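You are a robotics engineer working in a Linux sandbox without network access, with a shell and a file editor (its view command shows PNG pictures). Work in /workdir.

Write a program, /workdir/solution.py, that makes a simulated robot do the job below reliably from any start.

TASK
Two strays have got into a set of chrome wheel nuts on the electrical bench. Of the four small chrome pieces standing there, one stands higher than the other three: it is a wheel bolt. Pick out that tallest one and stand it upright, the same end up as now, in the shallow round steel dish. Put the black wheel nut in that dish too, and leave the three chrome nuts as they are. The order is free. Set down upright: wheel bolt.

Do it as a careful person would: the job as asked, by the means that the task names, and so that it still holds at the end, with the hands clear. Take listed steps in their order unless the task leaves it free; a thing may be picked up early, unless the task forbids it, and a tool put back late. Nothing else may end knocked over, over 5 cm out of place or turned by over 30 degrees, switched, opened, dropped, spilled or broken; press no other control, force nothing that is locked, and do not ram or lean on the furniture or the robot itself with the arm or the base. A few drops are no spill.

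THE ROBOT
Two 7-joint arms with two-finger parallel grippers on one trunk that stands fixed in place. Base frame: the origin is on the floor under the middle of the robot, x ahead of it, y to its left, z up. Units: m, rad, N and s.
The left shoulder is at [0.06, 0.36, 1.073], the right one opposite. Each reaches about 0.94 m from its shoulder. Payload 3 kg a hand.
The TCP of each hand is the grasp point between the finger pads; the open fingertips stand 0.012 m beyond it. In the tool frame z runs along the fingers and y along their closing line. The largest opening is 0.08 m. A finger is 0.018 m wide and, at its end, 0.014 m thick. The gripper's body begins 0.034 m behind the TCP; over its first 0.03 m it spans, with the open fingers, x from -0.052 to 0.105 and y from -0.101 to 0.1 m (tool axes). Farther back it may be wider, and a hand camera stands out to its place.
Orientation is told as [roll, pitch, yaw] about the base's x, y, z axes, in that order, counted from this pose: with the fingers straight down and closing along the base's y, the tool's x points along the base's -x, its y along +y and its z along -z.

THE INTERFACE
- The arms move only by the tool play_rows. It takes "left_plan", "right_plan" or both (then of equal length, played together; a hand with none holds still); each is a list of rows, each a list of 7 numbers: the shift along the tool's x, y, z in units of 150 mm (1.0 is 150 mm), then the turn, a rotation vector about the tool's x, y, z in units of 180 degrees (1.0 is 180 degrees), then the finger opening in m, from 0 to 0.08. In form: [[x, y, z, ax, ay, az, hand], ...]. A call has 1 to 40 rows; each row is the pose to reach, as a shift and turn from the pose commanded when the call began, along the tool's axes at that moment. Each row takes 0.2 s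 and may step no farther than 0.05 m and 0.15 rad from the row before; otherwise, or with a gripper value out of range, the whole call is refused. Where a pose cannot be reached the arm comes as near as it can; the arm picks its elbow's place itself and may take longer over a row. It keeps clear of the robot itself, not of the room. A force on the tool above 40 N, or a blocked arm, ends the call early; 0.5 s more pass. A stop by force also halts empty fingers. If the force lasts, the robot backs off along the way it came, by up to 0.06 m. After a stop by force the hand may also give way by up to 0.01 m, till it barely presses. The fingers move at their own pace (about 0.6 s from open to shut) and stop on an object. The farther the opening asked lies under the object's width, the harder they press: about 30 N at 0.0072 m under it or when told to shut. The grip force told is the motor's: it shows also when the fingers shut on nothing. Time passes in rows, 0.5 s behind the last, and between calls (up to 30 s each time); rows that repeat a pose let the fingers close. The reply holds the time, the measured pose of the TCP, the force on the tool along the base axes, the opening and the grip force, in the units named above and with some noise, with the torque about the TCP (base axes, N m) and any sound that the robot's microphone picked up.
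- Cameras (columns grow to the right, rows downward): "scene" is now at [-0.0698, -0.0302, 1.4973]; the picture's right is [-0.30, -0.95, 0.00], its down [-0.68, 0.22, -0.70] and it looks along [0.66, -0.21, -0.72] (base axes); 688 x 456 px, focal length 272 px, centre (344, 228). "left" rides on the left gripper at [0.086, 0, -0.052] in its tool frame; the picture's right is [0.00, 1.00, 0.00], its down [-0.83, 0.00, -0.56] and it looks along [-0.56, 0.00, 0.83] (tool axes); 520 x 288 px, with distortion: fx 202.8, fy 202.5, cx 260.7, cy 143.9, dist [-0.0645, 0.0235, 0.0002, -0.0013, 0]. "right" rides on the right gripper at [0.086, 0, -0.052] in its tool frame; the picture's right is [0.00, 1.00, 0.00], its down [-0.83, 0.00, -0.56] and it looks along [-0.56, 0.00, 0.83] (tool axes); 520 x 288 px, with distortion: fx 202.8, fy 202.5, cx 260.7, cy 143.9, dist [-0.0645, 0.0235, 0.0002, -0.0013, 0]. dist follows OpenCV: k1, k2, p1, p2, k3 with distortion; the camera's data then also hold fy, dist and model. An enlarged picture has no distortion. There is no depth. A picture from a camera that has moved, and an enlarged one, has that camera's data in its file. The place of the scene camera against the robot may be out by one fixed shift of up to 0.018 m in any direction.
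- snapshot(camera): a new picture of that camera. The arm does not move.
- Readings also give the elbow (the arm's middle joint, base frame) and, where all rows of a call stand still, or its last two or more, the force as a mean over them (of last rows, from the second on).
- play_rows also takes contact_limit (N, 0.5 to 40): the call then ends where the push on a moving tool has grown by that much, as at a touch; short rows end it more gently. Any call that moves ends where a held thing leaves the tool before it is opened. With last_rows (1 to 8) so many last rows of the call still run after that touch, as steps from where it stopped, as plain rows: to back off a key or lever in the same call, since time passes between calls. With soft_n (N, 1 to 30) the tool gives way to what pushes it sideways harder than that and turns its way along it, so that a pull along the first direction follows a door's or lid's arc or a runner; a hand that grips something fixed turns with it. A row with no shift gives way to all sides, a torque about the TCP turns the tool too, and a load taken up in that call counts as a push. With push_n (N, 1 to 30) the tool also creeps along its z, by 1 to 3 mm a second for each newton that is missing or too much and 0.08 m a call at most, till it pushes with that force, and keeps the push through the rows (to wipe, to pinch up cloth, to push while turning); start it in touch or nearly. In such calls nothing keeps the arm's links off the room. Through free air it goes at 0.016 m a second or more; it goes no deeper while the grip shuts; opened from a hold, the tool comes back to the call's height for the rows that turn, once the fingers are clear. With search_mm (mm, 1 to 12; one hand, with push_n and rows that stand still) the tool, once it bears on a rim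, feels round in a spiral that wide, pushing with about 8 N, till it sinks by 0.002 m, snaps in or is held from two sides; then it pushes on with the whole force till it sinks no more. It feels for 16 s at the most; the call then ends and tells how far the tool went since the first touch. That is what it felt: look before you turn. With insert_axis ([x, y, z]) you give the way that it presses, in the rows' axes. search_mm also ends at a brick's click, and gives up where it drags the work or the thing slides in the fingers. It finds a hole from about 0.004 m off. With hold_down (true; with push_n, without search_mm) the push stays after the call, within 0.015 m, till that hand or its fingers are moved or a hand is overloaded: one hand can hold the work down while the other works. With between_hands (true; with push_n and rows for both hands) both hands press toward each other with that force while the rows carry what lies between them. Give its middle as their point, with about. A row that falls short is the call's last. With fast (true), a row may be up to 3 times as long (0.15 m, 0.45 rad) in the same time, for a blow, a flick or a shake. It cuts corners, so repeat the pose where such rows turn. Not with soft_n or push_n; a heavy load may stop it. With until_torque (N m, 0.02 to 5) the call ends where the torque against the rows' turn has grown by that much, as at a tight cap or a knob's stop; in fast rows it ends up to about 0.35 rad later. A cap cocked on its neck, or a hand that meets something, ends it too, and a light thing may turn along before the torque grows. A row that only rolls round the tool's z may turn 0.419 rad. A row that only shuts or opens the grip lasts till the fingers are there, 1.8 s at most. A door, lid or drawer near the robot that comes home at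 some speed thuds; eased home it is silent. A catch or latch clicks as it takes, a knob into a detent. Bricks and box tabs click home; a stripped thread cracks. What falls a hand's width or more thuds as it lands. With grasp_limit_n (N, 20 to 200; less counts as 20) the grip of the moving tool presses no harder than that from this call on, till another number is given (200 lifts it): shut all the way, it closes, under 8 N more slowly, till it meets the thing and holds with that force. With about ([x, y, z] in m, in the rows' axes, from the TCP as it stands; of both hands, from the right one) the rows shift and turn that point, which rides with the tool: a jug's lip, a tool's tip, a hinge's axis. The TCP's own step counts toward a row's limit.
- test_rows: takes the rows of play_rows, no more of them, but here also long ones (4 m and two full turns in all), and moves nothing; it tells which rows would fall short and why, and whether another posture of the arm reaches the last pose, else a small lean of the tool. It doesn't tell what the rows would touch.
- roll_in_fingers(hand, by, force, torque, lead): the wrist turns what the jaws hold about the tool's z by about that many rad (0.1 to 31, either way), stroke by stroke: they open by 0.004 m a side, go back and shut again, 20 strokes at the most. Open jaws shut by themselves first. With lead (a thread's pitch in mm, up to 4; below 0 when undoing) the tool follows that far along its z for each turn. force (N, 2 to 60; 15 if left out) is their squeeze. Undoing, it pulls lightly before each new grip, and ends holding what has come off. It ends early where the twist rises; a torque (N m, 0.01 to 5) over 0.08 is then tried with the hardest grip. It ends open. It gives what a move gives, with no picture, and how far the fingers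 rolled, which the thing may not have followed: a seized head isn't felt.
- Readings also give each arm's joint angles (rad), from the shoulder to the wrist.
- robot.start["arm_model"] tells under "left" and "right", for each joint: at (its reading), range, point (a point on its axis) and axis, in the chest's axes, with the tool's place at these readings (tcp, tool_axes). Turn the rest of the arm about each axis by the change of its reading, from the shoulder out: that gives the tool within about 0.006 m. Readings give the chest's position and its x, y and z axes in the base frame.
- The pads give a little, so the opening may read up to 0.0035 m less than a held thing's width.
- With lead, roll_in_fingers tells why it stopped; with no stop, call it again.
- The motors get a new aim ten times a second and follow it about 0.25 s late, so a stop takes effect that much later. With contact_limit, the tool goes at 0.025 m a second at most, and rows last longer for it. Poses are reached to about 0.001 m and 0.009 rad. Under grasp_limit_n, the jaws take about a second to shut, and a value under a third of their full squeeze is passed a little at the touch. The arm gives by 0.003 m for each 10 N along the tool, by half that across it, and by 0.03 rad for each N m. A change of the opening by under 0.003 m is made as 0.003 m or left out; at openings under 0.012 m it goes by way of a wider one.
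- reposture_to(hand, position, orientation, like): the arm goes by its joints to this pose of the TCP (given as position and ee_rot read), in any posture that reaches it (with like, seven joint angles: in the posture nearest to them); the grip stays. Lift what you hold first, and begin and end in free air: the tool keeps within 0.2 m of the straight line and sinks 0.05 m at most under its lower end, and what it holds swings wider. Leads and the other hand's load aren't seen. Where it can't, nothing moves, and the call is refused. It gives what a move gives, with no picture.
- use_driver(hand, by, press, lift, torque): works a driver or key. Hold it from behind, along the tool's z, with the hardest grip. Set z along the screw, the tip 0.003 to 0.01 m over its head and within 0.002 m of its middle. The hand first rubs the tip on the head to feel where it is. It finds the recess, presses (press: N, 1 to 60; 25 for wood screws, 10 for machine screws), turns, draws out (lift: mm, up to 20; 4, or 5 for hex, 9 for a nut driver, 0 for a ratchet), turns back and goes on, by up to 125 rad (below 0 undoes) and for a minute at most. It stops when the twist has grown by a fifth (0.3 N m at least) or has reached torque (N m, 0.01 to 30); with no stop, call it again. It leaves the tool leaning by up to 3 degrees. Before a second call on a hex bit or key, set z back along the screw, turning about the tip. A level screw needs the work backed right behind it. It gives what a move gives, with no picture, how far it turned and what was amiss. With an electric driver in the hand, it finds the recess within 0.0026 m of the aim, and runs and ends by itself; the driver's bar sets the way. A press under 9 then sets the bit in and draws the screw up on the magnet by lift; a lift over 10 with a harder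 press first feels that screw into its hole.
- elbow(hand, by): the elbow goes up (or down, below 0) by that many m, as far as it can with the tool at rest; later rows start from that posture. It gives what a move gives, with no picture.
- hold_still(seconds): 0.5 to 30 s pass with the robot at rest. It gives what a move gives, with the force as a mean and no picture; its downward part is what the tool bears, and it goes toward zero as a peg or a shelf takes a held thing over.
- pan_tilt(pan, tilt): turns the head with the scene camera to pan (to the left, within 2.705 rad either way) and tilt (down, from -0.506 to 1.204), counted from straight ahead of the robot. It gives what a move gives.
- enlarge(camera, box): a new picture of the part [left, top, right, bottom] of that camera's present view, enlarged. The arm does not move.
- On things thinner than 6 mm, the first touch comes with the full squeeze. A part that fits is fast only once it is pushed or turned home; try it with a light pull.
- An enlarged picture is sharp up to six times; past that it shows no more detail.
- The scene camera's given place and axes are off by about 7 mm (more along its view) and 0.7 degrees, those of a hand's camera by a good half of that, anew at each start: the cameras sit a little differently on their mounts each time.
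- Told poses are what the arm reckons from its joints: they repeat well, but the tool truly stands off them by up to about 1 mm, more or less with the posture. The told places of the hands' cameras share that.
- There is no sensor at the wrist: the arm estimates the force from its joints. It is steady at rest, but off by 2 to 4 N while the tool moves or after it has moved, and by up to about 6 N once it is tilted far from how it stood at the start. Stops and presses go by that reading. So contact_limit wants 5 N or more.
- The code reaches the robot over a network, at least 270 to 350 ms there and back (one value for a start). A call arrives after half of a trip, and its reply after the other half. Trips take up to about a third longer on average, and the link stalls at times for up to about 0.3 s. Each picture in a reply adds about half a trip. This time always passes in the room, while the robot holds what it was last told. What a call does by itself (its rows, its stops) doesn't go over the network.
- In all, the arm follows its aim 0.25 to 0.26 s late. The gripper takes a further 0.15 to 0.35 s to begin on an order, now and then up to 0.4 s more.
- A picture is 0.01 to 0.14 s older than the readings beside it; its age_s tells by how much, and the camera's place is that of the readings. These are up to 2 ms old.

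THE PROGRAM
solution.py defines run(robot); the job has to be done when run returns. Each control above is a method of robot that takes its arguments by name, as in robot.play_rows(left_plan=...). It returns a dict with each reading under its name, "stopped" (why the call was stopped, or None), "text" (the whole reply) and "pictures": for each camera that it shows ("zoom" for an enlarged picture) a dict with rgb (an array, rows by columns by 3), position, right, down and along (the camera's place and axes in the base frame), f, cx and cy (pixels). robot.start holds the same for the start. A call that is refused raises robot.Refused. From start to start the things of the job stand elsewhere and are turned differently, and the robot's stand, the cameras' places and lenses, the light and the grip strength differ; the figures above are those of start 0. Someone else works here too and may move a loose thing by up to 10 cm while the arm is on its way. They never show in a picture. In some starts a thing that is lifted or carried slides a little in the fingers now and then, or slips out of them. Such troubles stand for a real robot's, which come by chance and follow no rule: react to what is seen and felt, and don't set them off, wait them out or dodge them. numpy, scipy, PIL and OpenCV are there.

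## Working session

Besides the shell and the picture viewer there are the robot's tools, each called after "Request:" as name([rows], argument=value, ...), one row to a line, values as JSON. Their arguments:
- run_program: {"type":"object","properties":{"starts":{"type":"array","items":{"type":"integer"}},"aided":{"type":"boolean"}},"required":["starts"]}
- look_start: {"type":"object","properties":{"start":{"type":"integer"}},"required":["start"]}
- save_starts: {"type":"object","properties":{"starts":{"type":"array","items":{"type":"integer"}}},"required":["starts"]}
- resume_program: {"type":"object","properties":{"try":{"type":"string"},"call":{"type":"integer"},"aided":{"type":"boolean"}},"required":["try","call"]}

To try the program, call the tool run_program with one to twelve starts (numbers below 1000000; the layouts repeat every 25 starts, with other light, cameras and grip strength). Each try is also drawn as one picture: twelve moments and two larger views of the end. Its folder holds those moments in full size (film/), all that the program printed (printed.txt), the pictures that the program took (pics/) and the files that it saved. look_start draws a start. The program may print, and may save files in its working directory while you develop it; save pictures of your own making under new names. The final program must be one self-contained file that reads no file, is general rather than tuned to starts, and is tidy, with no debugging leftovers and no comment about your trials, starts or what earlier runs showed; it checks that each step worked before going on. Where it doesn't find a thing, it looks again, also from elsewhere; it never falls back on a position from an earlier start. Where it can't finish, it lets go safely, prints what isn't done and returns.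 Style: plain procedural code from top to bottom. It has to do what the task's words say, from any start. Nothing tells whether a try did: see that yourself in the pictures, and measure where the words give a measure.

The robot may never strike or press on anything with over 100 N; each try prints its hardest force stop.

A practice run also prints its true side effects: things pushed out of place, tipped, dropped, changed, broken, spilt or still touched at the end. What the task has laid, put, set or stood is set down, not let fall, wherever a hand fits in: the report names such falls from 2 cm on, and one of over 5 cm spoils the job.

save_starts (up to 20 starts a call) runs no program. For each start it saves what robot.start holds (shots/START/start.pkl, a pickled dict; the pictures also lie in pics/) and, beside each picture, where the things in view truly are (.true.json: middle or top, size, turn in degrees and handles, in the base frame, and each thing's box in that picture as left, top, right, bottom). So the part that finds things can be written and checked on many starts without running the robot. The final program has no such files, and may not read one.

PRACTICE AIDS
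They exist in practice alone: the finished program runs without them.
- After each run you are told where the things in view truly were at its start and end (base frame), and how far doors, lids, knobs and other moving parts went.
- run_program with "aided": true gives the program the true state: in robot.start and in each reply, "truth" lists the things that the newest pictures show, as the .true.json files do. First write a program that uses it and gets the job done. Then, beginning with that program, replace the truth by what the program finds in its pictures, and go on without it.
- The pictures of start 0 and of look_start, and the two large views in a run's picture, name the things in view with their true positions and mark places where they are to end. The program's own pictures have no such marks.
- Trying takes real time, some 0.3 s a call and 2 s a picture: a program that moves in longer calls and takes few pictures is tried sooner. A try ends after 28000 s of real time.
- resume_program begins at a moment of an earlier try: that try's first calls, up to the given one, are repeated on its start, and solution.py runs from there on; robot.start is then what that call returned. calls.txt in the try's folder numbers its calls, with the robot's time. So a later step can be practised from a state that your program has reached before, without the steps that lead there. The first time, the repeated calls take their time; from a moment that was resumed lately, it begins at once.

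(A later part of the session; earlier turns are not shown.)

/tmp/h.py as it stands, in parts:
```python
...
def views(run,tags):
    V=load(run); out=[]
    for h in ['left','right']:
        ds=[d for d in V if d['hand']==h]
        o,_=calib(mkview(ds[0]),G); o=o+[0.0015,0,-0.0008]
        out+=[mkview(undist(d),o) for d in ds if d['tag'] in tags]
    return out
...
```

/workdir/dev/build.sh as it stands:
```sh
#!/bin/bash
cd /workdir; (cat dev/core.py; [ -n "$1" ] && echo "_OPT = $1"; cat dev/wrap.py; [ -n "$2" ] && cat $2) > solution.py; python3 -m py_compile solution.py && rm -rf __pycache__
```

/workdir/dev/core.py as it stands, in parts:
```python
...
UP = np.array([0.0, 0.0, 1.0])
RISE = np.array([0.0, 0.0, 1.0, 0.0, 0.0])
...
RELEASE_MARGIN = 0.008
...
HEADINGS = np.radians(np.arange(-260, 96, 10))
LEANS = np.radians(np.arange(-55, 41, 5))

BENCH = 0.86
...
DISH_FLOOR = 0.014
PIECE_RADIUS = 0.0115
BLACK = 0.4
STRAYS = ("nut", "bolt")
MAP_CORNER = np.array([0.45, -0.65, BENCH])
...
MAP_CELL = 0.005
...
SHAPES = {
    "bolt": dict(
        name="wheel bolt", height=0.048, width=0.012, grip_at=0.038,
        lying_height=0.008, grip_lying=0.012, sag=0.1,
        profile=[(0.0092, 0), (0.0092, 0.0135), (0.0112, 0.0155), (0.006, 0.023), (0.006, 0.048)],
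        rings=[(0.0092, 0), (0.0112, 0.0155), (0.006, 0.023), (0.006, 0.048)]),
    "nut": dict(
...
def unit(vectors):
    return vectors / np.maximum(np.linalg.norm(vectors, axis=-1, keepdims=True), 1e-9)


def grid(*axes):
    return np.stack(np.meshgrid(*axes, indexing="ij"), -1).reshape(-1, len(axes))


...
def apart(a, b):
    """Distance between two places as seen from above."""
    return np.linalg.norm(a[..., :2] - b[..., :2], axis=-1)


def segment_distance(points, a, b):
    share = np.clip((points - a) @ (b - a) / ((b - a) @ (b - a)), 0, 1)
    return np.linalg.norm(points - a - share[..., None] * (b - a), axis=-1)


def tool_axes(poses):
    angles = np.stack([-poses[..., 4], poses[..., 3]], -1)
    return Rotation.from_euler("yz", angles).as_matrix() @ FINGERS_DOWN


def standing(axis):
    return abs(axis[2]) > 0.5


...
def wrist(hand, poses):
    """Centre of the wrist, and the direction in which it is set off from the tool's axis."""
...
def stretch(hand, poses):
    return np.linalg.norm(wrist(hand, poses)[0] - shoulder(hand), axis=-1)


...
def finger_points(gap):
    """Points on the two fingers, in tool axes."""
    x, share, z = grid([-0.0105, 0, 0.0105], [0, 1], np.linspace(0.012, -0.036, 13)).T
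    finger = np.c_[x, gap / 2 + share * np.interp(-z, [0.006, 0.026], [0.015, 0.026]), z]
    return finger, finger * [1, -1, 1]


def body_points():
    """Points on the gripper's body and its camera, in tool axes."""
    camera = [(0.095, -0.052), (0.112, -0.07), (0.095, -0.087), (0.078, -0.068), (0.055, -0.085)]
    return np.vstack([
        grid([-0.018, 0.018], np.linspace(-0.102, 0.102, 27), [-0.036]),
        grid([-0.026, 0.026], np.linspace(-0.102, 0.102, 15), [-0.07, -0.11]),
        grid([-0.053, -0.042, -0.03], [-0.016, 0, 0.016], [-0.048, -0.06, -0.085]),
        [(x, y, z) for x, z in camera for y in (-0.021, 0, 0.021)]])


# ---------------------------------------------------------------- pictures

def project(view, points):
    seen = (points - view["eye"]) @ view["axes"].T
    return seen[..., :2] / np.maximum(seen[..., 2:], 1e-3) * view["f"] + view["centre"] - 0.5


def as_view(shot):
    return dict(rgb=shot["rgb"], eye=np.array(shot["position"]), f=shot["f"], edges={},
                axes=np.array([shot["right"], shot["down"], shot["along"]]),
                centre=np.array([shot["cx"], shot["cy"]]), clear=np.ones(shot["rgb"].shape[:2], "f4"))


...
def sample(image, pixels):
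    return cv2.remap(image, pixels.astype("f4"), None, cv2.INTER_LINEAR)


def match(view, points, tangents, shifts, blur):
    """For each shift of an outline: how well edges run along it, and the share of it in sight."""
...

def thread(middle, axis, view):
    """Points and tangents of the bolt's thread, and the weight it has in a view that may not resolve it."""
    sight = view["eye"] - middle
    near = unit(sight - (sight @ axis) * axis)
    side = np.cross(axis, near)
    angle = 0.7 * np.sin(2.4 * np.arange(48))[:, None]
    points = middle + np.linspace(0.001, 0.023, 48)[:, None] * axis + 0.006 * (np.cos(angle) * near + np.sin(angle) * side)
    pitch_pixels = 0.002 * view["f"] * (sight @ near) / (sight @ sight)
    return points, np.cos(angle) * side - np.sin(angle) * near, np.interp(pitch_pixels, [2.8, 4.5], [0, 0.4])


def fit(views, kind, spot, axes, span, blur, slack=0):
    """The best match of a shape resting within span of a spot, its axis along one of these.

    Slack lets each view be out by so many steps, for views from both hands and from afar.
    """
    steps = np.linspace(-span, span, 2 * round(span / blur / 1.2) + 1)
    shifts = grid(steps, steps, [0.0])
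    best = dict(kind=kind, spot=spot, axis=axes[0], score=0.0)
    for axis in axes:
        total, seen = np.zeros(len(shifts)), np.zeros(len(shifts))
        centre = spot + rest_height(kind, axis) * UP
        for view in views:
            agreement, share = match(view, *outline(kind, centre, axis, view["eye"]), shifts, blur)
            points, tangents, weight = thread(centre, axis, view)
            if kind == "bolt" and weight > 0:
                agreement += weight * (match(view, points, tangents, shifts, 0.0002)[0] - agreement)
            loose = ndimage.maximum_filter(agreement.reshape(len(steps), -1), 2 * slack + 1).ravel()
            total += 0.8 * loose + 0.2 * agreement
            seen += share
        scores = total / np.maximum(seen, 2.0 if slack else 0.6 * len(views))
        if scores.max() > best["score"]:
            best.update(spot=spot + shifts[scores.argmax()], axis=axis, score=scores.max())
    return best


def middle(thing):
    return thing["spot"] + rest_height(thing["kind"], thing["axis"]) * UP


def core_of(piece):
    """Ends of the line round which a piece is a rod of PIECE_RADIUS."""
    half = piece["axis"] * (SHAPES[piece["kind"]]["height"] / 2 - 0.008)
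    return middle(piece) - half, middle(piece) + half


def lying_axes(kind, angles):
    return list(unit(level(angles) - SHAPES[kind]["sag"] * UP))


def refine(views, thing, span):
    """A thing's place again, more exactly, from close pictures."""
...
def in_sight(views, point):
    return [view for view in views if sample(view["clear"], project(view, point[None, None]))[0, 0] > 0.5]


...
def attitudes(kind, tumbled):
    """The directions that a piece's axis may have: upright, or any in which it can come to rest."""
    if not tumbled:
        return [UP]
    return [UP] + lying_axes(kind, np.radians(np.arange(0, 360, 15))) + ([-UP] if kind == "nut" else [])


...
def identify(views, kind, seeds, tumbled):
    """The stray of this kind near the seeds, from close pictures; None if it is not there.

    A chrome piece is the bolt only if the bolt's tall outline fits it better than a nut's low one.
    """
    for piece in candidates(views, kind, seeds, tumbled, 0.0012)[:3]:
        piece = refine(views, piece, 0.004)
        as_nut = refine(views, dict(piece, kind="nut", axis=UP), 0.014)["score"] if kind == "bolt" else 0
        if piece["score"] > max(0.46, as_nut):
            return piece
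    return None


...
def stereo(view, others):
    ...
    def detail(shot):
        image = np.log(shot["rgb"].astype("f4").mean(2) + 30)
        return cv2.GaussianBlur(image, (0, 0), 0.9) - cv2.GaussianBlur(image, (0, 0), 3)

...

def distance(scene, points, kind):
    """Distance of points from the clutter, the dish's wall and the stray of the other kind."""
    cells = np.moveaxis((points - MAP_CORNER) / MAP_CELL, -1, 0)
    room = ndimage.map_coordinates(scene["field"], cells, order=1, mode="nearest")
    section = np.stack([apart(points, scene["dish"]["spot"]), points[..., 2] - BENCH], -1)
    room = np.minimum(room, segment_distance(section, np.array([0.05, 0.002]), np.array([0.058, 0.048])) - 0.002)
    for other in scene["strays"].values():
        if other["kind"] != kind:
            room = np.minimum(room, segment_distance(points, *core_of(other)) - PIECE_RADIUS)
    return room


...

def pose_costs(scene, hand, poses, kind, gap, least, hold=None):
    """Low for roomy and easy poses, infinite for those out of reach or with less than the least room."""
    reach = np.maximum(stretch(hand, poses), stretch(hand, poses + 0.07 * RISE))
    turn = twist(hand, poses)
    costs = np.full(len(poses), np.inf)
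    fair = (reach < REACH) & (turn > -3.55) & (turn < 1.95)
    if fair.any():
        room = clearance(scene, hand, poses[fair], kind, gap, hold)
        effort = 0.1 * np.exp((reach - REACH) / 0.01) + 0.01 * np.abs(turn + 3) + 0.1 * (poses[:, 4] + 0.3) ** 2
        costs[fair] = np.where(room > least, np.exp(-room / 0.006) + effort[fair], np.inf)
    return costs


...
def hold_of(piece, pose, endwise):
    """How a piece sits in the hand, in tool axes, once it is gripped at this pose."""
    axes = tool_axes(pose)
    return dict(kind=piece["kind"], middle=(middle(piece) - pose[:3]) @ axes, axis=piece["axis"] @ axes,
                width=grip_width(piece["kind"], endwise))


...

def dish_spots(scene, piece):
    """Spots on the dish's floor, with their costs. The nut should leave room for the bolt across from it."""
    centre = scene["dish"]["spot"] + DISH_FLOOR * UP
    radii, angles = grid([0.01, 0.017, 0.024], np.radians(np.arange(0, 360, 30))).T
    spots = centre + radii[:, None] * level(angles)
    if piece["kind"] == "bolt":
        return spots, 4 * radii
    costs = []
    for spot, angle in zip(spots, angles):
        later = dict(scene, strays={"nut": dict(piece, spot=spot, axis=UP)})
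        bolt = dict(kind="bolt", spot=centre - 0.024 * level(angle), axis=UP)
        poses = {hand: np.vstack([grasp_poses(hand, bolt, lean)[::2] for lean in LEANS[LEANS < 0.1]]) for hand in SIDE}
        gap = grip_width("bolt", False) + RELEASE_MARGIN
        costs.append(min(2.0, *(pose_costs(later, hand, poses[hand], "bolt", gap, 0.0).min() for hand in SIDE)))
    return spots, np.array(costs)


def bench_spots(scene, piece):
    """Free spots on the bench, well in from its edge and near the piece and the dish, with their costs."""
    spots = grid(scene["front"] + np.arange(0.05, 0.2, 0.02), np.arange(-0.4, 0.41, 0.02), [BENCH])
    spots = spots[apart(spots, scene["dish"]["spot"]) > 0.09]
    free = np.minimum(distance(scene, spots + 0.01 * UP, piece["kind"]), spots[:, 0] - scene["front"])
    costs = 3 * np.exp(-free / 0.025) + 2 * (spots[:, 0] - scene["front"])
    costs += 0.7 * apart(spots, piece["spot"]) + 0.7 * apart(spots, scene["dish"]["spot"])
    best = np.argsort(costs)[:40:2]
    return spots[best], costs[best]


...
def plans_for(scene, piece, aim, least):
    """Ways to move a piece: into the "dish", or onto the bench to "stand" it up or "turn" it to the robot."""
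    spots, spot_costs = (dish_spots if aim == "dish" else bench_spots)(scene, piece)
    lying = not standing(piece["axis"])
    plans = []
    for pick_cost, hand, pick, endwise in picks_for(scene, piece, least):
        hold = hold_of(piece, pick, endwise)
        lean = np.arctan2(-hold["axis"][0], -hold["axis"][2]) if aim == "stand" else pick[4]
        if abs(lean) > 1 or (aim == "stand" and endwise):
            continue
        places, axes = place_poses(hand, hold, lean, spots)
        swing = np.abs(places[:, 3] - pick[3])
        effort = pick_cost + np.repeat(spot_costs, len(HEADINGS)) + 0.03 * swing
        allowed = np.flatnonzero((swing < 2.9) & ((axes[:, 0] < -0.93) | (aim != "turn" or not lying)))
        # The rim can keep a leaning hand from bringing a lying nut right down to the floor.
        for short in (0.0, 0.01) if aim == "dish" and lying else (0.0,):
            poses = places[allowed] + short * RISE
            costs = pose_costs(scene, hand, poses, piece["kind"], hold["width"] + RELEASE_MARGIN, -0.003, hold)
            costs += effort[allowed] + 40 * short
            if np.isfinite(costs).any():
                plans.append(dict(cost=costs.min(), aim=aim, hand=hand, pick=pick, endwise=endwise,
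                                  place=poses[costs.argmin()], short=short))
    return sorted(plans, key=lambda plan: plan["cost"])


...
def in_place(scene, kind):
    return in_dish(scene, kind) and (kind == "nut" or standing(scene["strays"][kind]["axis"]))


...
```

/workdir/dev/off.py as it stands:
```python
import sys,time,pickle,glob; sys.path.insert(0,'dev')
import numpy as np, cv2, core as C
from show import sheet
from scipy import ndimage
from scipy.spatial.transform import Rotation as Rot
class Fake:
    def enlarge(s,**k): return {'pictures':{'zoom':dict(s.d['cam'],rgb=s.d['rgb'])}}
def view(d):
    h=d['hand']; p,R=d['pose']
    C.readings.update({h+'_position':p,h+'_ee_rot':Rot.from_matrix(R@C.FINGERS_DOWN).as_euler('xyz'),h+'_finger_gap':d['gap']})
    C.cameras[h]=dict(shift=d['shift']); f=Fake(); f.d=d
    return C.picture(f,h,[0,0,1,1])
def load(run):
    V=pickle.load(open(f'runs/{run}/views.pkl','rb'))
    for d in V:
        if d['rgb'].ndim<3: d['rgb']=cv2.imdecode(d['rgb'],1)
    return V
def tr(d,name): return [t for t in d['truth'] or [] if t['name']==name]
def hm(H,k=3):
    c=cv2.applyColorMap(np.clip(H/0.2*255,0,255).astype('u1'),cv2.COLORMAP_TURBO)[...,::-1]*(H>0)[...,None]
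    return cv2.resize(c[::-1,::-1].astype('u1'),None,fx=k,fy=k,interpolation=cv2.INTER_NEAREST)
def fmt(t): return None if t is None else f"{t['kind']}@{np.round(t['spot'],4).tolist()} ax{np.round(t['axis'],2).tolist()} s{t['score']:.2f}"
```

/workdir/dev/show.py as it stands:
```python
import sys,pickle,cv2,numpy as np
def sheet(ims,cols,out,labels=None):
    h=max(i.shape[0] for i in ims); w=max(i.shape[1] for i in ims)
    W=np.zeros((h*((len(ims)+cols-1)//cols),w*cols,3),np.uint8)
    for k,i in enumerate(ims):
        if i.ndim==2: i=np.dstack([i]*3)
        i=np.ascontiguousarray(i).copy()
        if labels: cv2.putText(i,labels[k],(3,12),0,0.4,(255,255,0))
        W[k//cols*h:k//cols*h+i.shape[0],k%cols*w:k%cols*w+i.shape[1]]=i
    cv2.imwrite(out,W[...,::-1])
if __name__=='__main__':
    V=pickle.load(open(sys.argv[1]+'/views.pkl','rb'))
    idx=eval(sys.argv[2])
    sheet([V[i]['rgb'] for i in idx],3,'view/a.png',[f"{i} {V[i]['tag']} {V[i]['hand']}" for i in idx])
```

View /workdir/view/a.png

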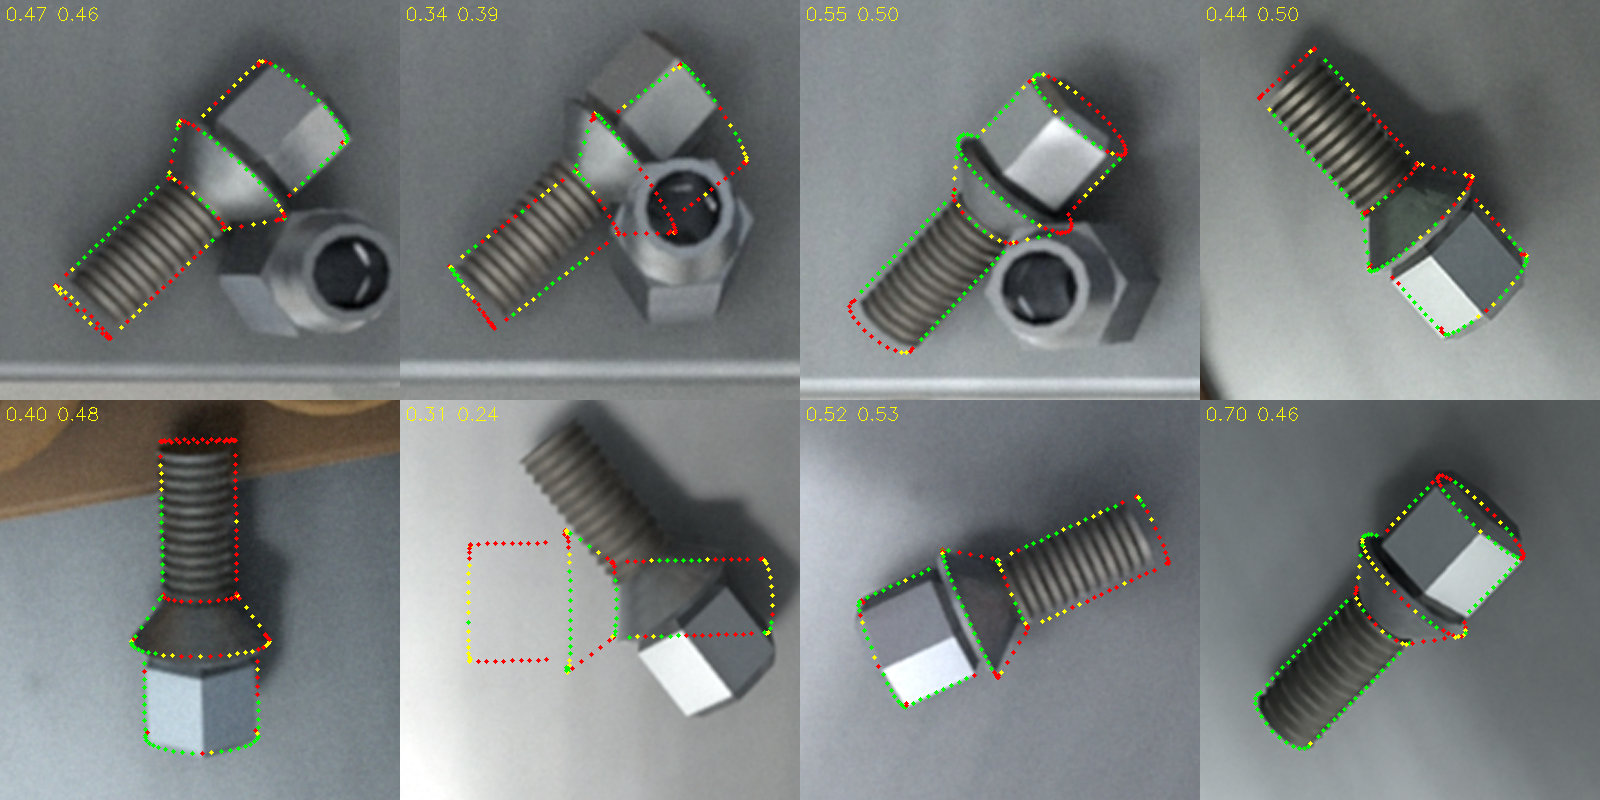

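```bash
cd /workdir; cat > /tmp/lying.py <<'EOF'
import sys; sys.path.insert(0,'/workdir/dev')
from off import *
L=[]
V=load('011_start26')
def truth_piece(t,sign):
    a=np.radians(t['yaw']+90*sign); return dict(kind='bolt',spot=np.array(t['centre'][:2]+[0.86]),axis=C.lying_axes('bolt',np.array([a]))[0])
for i in (46,47,48,97,98,99): L.append((view(V[i]),dict(kind='bolt',spot=np.array([0.7225,0.163,0.86]),axis=C.lying_axes('bolt',np.array([2.356]))[0])))
for r,sp,ang in [('007_start28',[0.8111,0.077],0.33),('007_start31',[0.8502,0.2221],-0.16),('007_start37',[0.641,0.413],0.68),('007_start38',[0.648,-0.153],-0.75),('007_start39',[0.7334,0.0735],1.96)]:
    W=pickle.load(open(f'runs/{r}/views.pkl','rb'))
    d=[d for d in W if d['tag']=='lyingz'][1]; d['shift']=np.zeros(3)
    L.append((view(d),dict(kind='bolt',spot=np.array(sp+[0.86]),axis=C.lying_axes('bolt',np.array([ang]))[0])))
if __name__=='__main__':
  for v,t in L:
    P,T,w=C.thread(C.middle(t),t['axis'],v); depth=np.mean((P-v['eye'])@v['axes'][2])
    out=[round(float(C.match(v,P,T,np.zeros((1,3)),b)[0][0]),2) for b in (0.0001,0.0002,0.0003,0.0004)]
    sight=v['eye']-C.middle(t); near=C.unit(sight-(sight@t['axis'])*t['axis']); side=np.cross(t['axis'],near)
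    z=np.linspace(0.001,0.021,80); a=np.linspace(-0.6,0.6,7)[:,None,None]
    Q=C.middle(t)+z[None,:,None]*t['axis']+0.006*(np.cos(a)*near+np.sin(a)*side)
    g=C.sample(v['rgb'].astype('f4').mean(2),C.project(v,Q)).mean(0); g-=ndimage.gaussian_filter1d(g,6)
    ps=np.arange(0.0014,0.003,0.00002); amp=np.array([abs(g@np.exp(2j*np.pi*z/p))**2*2/len(g)/(g@g) for p in ps])
    print(f"mm/px {1000*depth/v['f']:.2f} w {w:.2f}",out,f"std {g.std():.1f} pitch {1000*ps[amp.argmax()]:.2f} purity {amp.max():.2f}")
EOF
python3 /tmp/lying.py
```

```text
mm/px 0.38 w 0.40 [0.41, 0.41, 0.41, 0.41] std 16.2 pitch 2.00 purity 0.97
mm/px 0.38 w 0.40 [0.38, 0.38, 0.38, 0.38] std 16.5 pitch 2.00 purity 0.99
mm/px 0.38 w 0.40 [0.39, 0.39, 0.39, 0.39] std 10.8 pitch 2.00 purity 0.96
mm/px 0.38 w 0.40 [0.44, 0.44, 0.44, 0.44] std 16.7 pitch 2.00 purity 0.97
mm/px 0.38 w 0.40 [0.44, 0.44, 0.44, 0.44] std 14.7 pitch 2.00 purity 0.99
mm/px 0.38 w 0.40 [0.44, 0.44, 0.44, 0.44] std 9.9 pitch 2.00 purity 0.95
mm/px 0.35 w 0.40 [0.59, 0.59, 0.59, 0.59] std 22.9 pitch 2.02 purity 0.98
mm/px 0.35 w 0.40 [0.54, 0.54, 0.54, 0.54] std 11.4 pitch 2.00 purity 0.93
mm/px 0.35 w 0.40 [-0.05, -0.05, -0.05, -0.05] std 5.9 pitch 2.10 purity 0.34
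mm/px 0.35 w 0.40 [0.55, 0.55, 0.55, 0.55] std 18.1 pitch 1.96 purity 0.97
mm/px 0.36 w 0.40 [0.09, 0.09, 0.09, 0.09] std 5.4 pitch 2.06 purity 0.89
```

```bash
cd /workdir; python3 - <<'EOF'
s=open('dev/core.py').read()
old=s[s.index('def thread(middle'):s.index('def fit(views')]
new='''def thread_match(view, centre, axis, shifts):
    """For each shift of the bolt: how purely its shank shows the thread's stripes; and how far the view can tell."""
    sight = view["eye"] - centre
    near = unit(sight - (sight @ axis) * axis)
    weight = np.interp(THREAD_PITCH * view["f"] * (sight @ near) / (sight @ sight), [2.5, 4], [0, 0.4])
    if not weight:
        return 0.0, 0.0
    across, along = grid(np.linspace(-0.8, 0.8, 4), np.arange(41) * THREAD_PITCH / 4 + 0.001).T[..., None]
    points = centre + along * axis + 0.006 * (np.sqrt(1 - across ** 2) * near + across * np.cross(axis, near))
    steps = np.diff(sample(view["grey"], project(view, points + shifts[:, None])).reshape(len(shifts), 4, 41))
    power = np.abs(steps @ 1j ** np.arange(40)) ** 2 / 20
    return (power / ((steps ** 2).sum(2) + 80)).mean(1), weight


'''
s=s.replace(old,new)
s=s.replace('''            points, tangents, weight = thread(centre, axis, view)
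            if kind == "bolt" and weight > 0:
                agreement += weight * (match(view, points, tangents, shifts, 0.0002)[0] - agreement)
''','''            if kind == "bolt":
                stripes, weight = thread_match(view, centre, axis, shifts)
                agreement += weight * (stripes - agreement)
''')
s=s.replace('''    return dict(rgb=shot["rgb"], eye=np.array(shot["position"]), f=shot["f"], edges={},
                axes=np.array([shot["right"], shot["down"], shot["along"]]),''','''    return dict(rgb=shot["rgb"], grey=shot["rgb"].astype("f4").mean(2), edges={}, f=shot["f"],
                eye=np.array(shot["position"]), axes=np.array([shot["right"], shot["down"], shot["along"]]),''')
s=s.replace('''np.log(shot["rgb"].astype("f4").mean(2) + 30)''','''np.log(shot["grey"] + 30)''')
s=s.replace('''PIECE_RADIUS = 0.0115
''','''PIECE_RADIUS = 0.0115
THREAD_PITCH = 0.002
''')
open('dev/core.py','w').write(s)
EOF
cat > /tmp/opt.py <<'EOF'
import sys; sys.path.insert(0,'/tmp')
from lying import *
G=[([L[i][0] for i in (0,1,2)],L[0][1],'ly'),([L[i][0] for i in (3,4,5)],L[0][1],'ly')]
for v,t in L[6:]:
    b=C.fit([v],'bolt',t['spot'],C.attitudes('bolt',True)[1:],0.014,0.0012); b=C.refine([v],b,0.004); print(fmt(b)); G.append(([v],b,'ly'))
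for r in ['010_start0','010_start1','011_start26','011_start2','011_start3','011_start4','011_start5','011_start6']:
    V=load(r); i=0; seen=set()
    while i<len(V)-2:
        n=3 if V[i]['tag'] in('confirm','inspect_dish','search_near') else 1
        if V[i]['tag'] in('confirm','inspect_dish','pick_up'):
            for t in tr(V[i+n-1],'wheel bolt'):
                sp=np.array(t['centre'][:2]+[round(t['foot_top_z'][0],3)]); key=(V[i]['tag'],tuple(sp))
                if t['tilt']>5 or key in seen: continue
                vs=[view(d) for d in V[i:i+n]]
                if len(C.in_sight(vs,sp+0.02*C.UP))<n or np.linalg.norm(C.project(vs[0],sp+0.02*C.UP)-[260,144])>(130 if n==3 else 80): continue
                seen.add(key); G.append((vs,dict(kind='bolt',spot=sp,axis=C.UP),V[i]['tag']))
        i+=n
def setp(rf,hh,rl,hl,hc,rs,ht,ly):
    C.SHAPES['bolt'].update(profile=[(rf,0),(rf,hh),(rl,hl),(rs,hc),(rs,ht)],rings=[(rf,0),(rl,hl),(rs,hc),(rs,ht)],lying_height=ly)
def ev(p):
    setp(*p); R={}
    for vs,t,tag in G: R.setdefault(tag,[]).append(C.refine(vs,t,0.004)['score'])
    return np.mean([np.mean(x) for x in R.values()]),R
if __name__=='__main__':
    p=np.array([0.0092,0.0135,0.0112,0.0155,0.023,0.006,0.048,0.008]); best,R=ev(p); print(best,{k:np.round(sorted(x),2).tolist() for k,x in R.items()})
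    for it in range(2):
        for k,st in enumerate([3e-4,5e-4,3e-4,5e-4,7e-4,2e-4,7e-4,7e-4]):
            for sg in (1,-1):
                while True:
                    q=p.copy(); q[k]+=sg*st; s,RR=ev(q)
                    if s>best+0.001: best,p,R=s,q,RR
                    else: break
        print(best,np.round(p,4),{k:np.round(sorted(x),2).tolist() for k,x in R.items()})
EOF
time python3 /tmp/opt.py
```

```text
bolt@[0.811, 0.0777, 0.86] ax[0.94, 0.32, -0.1] s0.63
bolt@[0.8501, 0.2222, 0.86] ax[0.98, -0.16, -0.1] s0.60
bolt@[0.6355, 0.4116, 0.86] ax[0.77, 0.63, -0.1] s0.55
bolt@[0.648, -0.153, 0.86] ax[0.73, -0.68, -0.1] s0.62
bolt@[0.7335, 0.0735, 0.86] ax[-0.38, 0.92, -0.1] s0.64
0.6815892764006803 {'ly': [0.55, 0.6, 0.62, 0.62, 0.62, 0.63, 0.64], 'confirm': [0.65, 0.67, 0.69, 0.7, 0.71, 0.72, 0.72, 0.74, 0.75, 0.75], 'pick_up': [0.56, 0.58, 0.71, 0.73, 0.83, 0.93, 0.97, 0.98, 1.03], 'inspect_dish': [0.56, 0.57, 0.58, 0.59, 0.6, 0.64]}
0.7304145918847799 [0.0086 0.0135 0.0109 0.016  0.0237 0.0058 0.0473 0.0087] {'ly': [0.51, 0.58, 0.63, 0.66, 0.67, 0.67, 0.68], 'confirm': [0.71, 0.75, 0.77, 0.77, 0.78, 0.78, 0.81, 0.81, 0.83, 0.85], 'pick_up': [0.61, 0.66, 0.75, 0.76, 0.89, 0.96, 1.0, 1.04, 1.07], 'inspect_dish': [0.62, 0.64, 0.64, 0.64, 0.64, 0.71]}
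0.7323195525530273 [0.0086 0.0135 0.0109 0.016  0.023  0.0058 0.0473 0.0087] {'ly': [0.53, 0.6, 0.65, 0.65, 0.66, 0.68, 0.69], 'confirm': [0.7, 0.75, 0.77, 0.77, 0.77, 0.79, 0.81, 0.81, 0.83, 0.84], 'pick_up': [0.61, 0.65, 0.75, 0.76, 0.89, 0.97, 1.01, 1.04, 1.07], 'inspect_dish': [0.62, 0.64, 0.64, 0.64, 0.65, 0.71]}
real	0m25.175s
user	0m24.608s
sys	0m0.487s
```

```bash
cd /workdir; python3 - <<'EOF'
s=open('dev/core.py').read()
s=s.replace('''lying_height=0.008, grip_lying=0.012, sag=0.1,
        profile=[(0.0092, 0), (0.0092, 0.0135), (0.0112, 0.0155), (0.006, 0.023), (0.006, 0.048)],
        rings=[(0.0092, 0), (0.0112, 0.0155), (0.006, 0.023), (0.006, 0.048)]),''','''lying_height=0.0083, grip_lying=0.012, sag=0.1,
        profile=[(0.0087, 0), (0.0087, 0.0135), (0.011, 0.016), (0.0058, 0.0235), (0.0058, 0.0473)],
        rings=[(0.0087, 0), (0.011, 0.016), (0.0058, 0.0235), (0.0058, 0.0473)]),''')
s=s.replace('''        as_nut = refine(views, dict(piece, kind="nut", axis=UP), 0.014)["score"] if kind == "bolt" else 0
        if piece["score"] > max(0.46, as_nut):
            return piece''','''        rival = kind == "bolt" and standing(piece["axis"]) and refine(views, dict(piece, kind="nut"), 0.006)["score"]
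        if piece["score"] > max(0.46, rival):
            return piece''')
s=s.replace('''    A chrome piece is the bolt only if''','''    A standing chrome piece is the bolt only if''')
old=s[s.index('def body_points():'):s.index('# ---------------------------------------------------------------- pictures')]
new='''def body_points():
    """Points on the gripper's body, the block on its back and its camera, in tool axes."""
    camera = [(0.09, -0.047), (0.11, -0.065), (0.092, -0.084), (0.074, -0.066), (0.05, -0.082)]
    return np.vstack([
        grid([-0.018, 0.018], np.linspace(-0.102, 0.102, 27), [-0.035]),
        grid([-0.026, 0.026], np.linspace(-0.102, 0.102, 15), [-0.07, -0.11]),
        grid(np.linspace(-0.053, -0.029, 9), [-0.016, 0, 0.016], [-0.044]),
        grid([-0.053], [-0.016, 0.016], [-0.056, -0.069, -0.082]),
        [(x, y, z) for x, z in camera for y in (-0.016, 0, 0.016)]])


'''
s=s.replace(old,new)
old=s[s.index('def distance(scene, points, kind):'):s.index('def pose_costs(')]
new='''def distance(scene, points, kind, within=False):
    """Distance of points from the clutter, the stray of the other kind and the dish; negative inside these.

    The dish is hollow for what comes down within its rim, and solid for all else.
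    """
    cells = np.moveaxis((points - MAP_CORNER) / MAP_CELL, -1, 0)
    room = ndimage.map_coordinates(scene["field"], cells, order=1, mode="nearest")
    radius, above = apart(points, scene["dish"]["spot"]), points[..., 2] - BENCH - SHAPES["dish"]["height"]
    beside = np.where(within, 0.056 + 0.2 * np.minimum(above, 0) - radius, radius - 0.06)
    room = np.minimum(room, np.where((beside > 0) & (above > 0), np.hypot(beside, above), np.maximum(beside, above)))
    for other in scene["strays"].values():
        if other["kind"] != kind:
            room = np.minimum(room, segment_distance(points, *core_of(other)) - PIECE_RADIUS)
    return room


def clearance(scene, hand, poses, kind, gap, hold=None, slide=0.0):
    """The least room round the hand, its wrist and what it holds, were that to slide down a little."""
    axes = tool_axes(poses)
    within = apart(poses, scene["dish"]["spot"])[:, None] < 0.056

    def placed(points):
        return poses[:, None, :3] + points @ axes.transpose(0, 2, 1)

    centre, offset = wrist(hand, poses)
    across = 0.05 * np.cross(axes[..., 2], offset)
    links = np.stack([centre - across, centre + across, centre - 0.088 * offset, poses[:, :3] - 0.15 * axes[..., 2]], 1)
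    room = distance(scene, placed(np.vstack(finger_points(gap))), kind, within).min(1)
    for points, radius in [(placed(body_points()), 0.0), (links, 0.055)]:
        room = np.minimum(room, np.minimum(distance(scene, points, kind), points[..., 2] - BENCH).min(1) - radius)
    if hold:
        core = hold["middle"] + np.linspace(-1, 1, 5)[:, None] * hold["axis"] * (SHAPES[kind]["height"] / 2 - 0.008)
        room = np.minimum(room, distance(scene, placed(core) - slide * UP, kind, within).min(1) - PIECE_RADIUS)
    return room


'''
s=s.replace(old,new)
old=s[s.index('def dish_spots('):s.index('def bench_spots(')]
new='''def dish_spots(scene, piece):
    """Spots on the dish's floor, with their costs. The nut's spot should leave a good one for the bolt."""
    spots = scene["dish"]["spot"] + grid(*[np.linspace(-0.024, 0.024, 9)] * 2, [DISH_FLOOR])
    spots = spots[apart(spots, scene["dish"]["spot"]) < 0.0256]
    costs = 4 * apart(spots, scene["dish"]["spot"])
    if piece["kind"] == "nut" and not in_place(scene, "bolt"):
        bolt = scene["strays"].get("bolt")
        if bolt is None or not standing(bolt["axis"]):
            bolt = dict(kind="bolt", spot=bench_spots(scene, piece)[0][0], axis=UP)
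        plans = plans_for(dict(scene, strays={}), bolt, "dish", 0.001)
        later = np.min([np.full(len(spots), 2.0)] + [plan["spot_costs"] for plan in plans], axis=0)
        costs += (later + np.exp((0.026 - apart(spots[:, None], spots)) / 0.005)).min(1)
    return spots, costs


'''
s=s.replace(old,new)
old=s[s.index('        allowed = np.flatnonzero('):s.index('    return sorted(plans')]
new='''        allowed = (swing < 2.9) & ((axes[:, 0] < -0.93) | (aim != "turn" or not lying))
        # The rim can keep a leaning hand from bringing a lying nut right down to the floor.
        for short in (0.0, 0.01) if aim == "dish" and lying else (0.0,):
            poses, gap = places + short * RISE, hold["width"] + RELEASE_MARGIN
            costs = np.where(allowed, effort + 40 * short, np.inf)
            costs[allowed] += pose_costs(scene, hand, poses[allowed], piece["kind"], gap, -0.003, hold)
            if np.isfinite(costs).any():
                plans.append(dict(cost=costs.min(), spot_costs=costs.reshape(len(spots), -1).min(1), aim=aim, hand=hand,
                                  pick=pick, endwise=endwise, place=poses[costs.argmin()], short=short))
'''
s=s.replace(old,new)
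s=s.replace('np.arange(-55, 41, 5)','np.arange(-55, 46, 5)')
open('dev/core.py','w').write(s)
EOF
cat > /tmp/p2.py <<'EOF'
import sys; sys.path.insert(0,'/workdir/dev')
from off import *
def scene_of(run,k=0):
    sc=pickle.load(open(f'runs/{run}/scenes.pkl','rb'))[k]; H=sc['H']*0.005
    solid=(np.arange(56)*0.005<H[...,None]+0.001)&(H[...,None]>0)
    f=(ndimage.distance_transform_edt(~solid)-ndimage.distance_transform_edt(solid))*0.005
    return dict(sc,field=f-np.sign(f)*0.0025,failed=[],strays=dict(sc['strays']))
def show(sc,p,r):
    k=p['kind']; h=C.hold_of(p,r['pick'],r['endwise'])
    c=[1000*C.clearance(sc,r['hand'],q[None],k,h['width']+m,hh)[0] for q,m,hh in ((r['pick'],C.APPROACH_MARGIN,None),(r['place'],C.RELEASE_MARGIN,h))]
    return f"{k} {r['aim']} {r['hand']} cost {r['cost']:.2f} pickh {np.degrees(r['pick'][3]):.0f} L {np.degrees(r['pick'][4]):.0f} place {np.round(1000*(r['place'][:2]-sc['dish']['spot'][:2]))} h {np.degrees(r['place'][3]):.0f} L {np.degrees(r['place'][4]):.0f} short {r['short']} room {c[0]:.1f} {c[1]:.1f} stretch {C.stretch(r['hand'],r['place']):.3f}"
if __name__=='__main__':
    sc=scene_of('011_start6'); sc['dish']=dict(sc['dish'],spot=np.array([0.916,0.073,0.86]))
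    for dz in (0,0.008,0.012,0.016,0.02): print(dz,C.clearance(sc,'left',np.array([[0.9271,0.073,0.899+dz,-3.665,-0.785]]),'nut',0.021))
    for run in sys.argv[1:]:
        sc=scene_of(run); t=time.time(); print(run,np.round(sc['dish']['spot'],3))
        for k in C.STRAYS:
            p=sc['strays'][k]; P=C.plans_for(sc,p,'dish',0.001)
            if not P: print('   none',k); continue
            print('  ',show(sc,p,P[0]),f'{time.time()-t:.1f}s')
            sc['strays'][k]=dict(p,spot=np.r_[P[0]['place'][:2],0.874])
EOF
python3 /tmp/p2.py 010_start0 011_start{26,2,3,4,5,6}
```

```text
0 [-0.00885475]
0.008 [-0.00498591]
0.012 [-0.00287416]
0.016 [-0.00076167]
0.02 [0.00266335]
010_start0 [0.892 0.025 0.86 ]
   nut dish right cost 1.74 pickh 180 L -35 place [-18.  -6.] h 200 L -35 short 0.0 room 30.6 1.6 stretch 0.709 0.5s
   bolt dish left cost 0.68 pickh -150 L -40 place [ 0. 18.] h -170 L -40 short 0.0 room 17.6 5.0 stretch 0.705 0.9s
011_start26 [ 0.754 -0.172  0.86 ]
   nut dish right cost 0.70 pickh 120 L 0 place [ 12. -12.] h 130 L 0 short 0.0 room 42.9 10.0 stretch 0.641 1.4s
   bolt dish left cost 0.31 pickh -110 L -25 place [-18.  12.] h -210 L -25 short 0.0 room 23.2 12.5 stretch 0.687 1.6s
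011_start2 [0.77  0.014 0.86 ]
   nut dish left cost 1.00 pickh -210 L -10 place [12.  0.] h -180 L -10 short 0.0 room 6.3 13.5 stretch 0.682 2.1s
   bolt dish left cost 0.31 pickh -190 L -15 place [-24.   0.] h -180 L -15 short 0.0 room 14.5 13.0 stretch 0.636 3.1s
011_start3 [ 0.915 -0.03   0.86 ]
   nut dish right cost 2.42 pickh 180 L -40 place [-18.   0.] h 180 L -40 short 0.0 room 24.6 0.6 stretch 0.709 0.4s
   bolt dish right cost 0.98 pickh 180 L -45 place [  0. -24.] h 180 L -45 short 0.0 room 19.4 2.2 stretch 0.709 0.7s
011_start4 [ 0.821 -0.026  0.86 ]
   nut dish left cost 0.76 pickh -200 L -15 place [-18.   6.] h -200 L -15 short 0.0 room 31.2 7.5 stretch 0.696 1.2s
   bolt dish left cost 0.26 pickh -170 L -30 place [18.  0.] h -180 L -30 short 0.0 room 22.5 13.5 stretch 0.699 1.6s
011_start5 [ 0.764 -0.036  0.86 ]
   nut dish right cost 0.65 pickh 180 L -10 place [12. -6.] h 150 L -10 short 0.0 room 56.3 12.0 stretch 0.675 2.6s
   bolt dish left cost 0.31 pickh -120 L -10 place [-24.   0.] h -180 L -10 short 0.0 room 18.9 12.9 stretch 0.670 4.3s
011_start6 [0.915 0.073 0.86 ]
   nut dish left cost 1.74 pickh -200 L -30 place [-24.   0.] h -180 L -30 short 0.0 room 30.7 1.1 stretch 0.705 0.5s
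   bolt dish left cost 0.56 pickh -150 L -40 place [ 6. 12.] h -200 L -40 short 0.0 room 27.1 6.2 stretch 0.706 0.7s
```

```bash
cd /workdir; dev/build.sh "{'set':{'MAX_STEPS':9,'MAX_SURVEYS':2}}"
```

```text
(no output)
```

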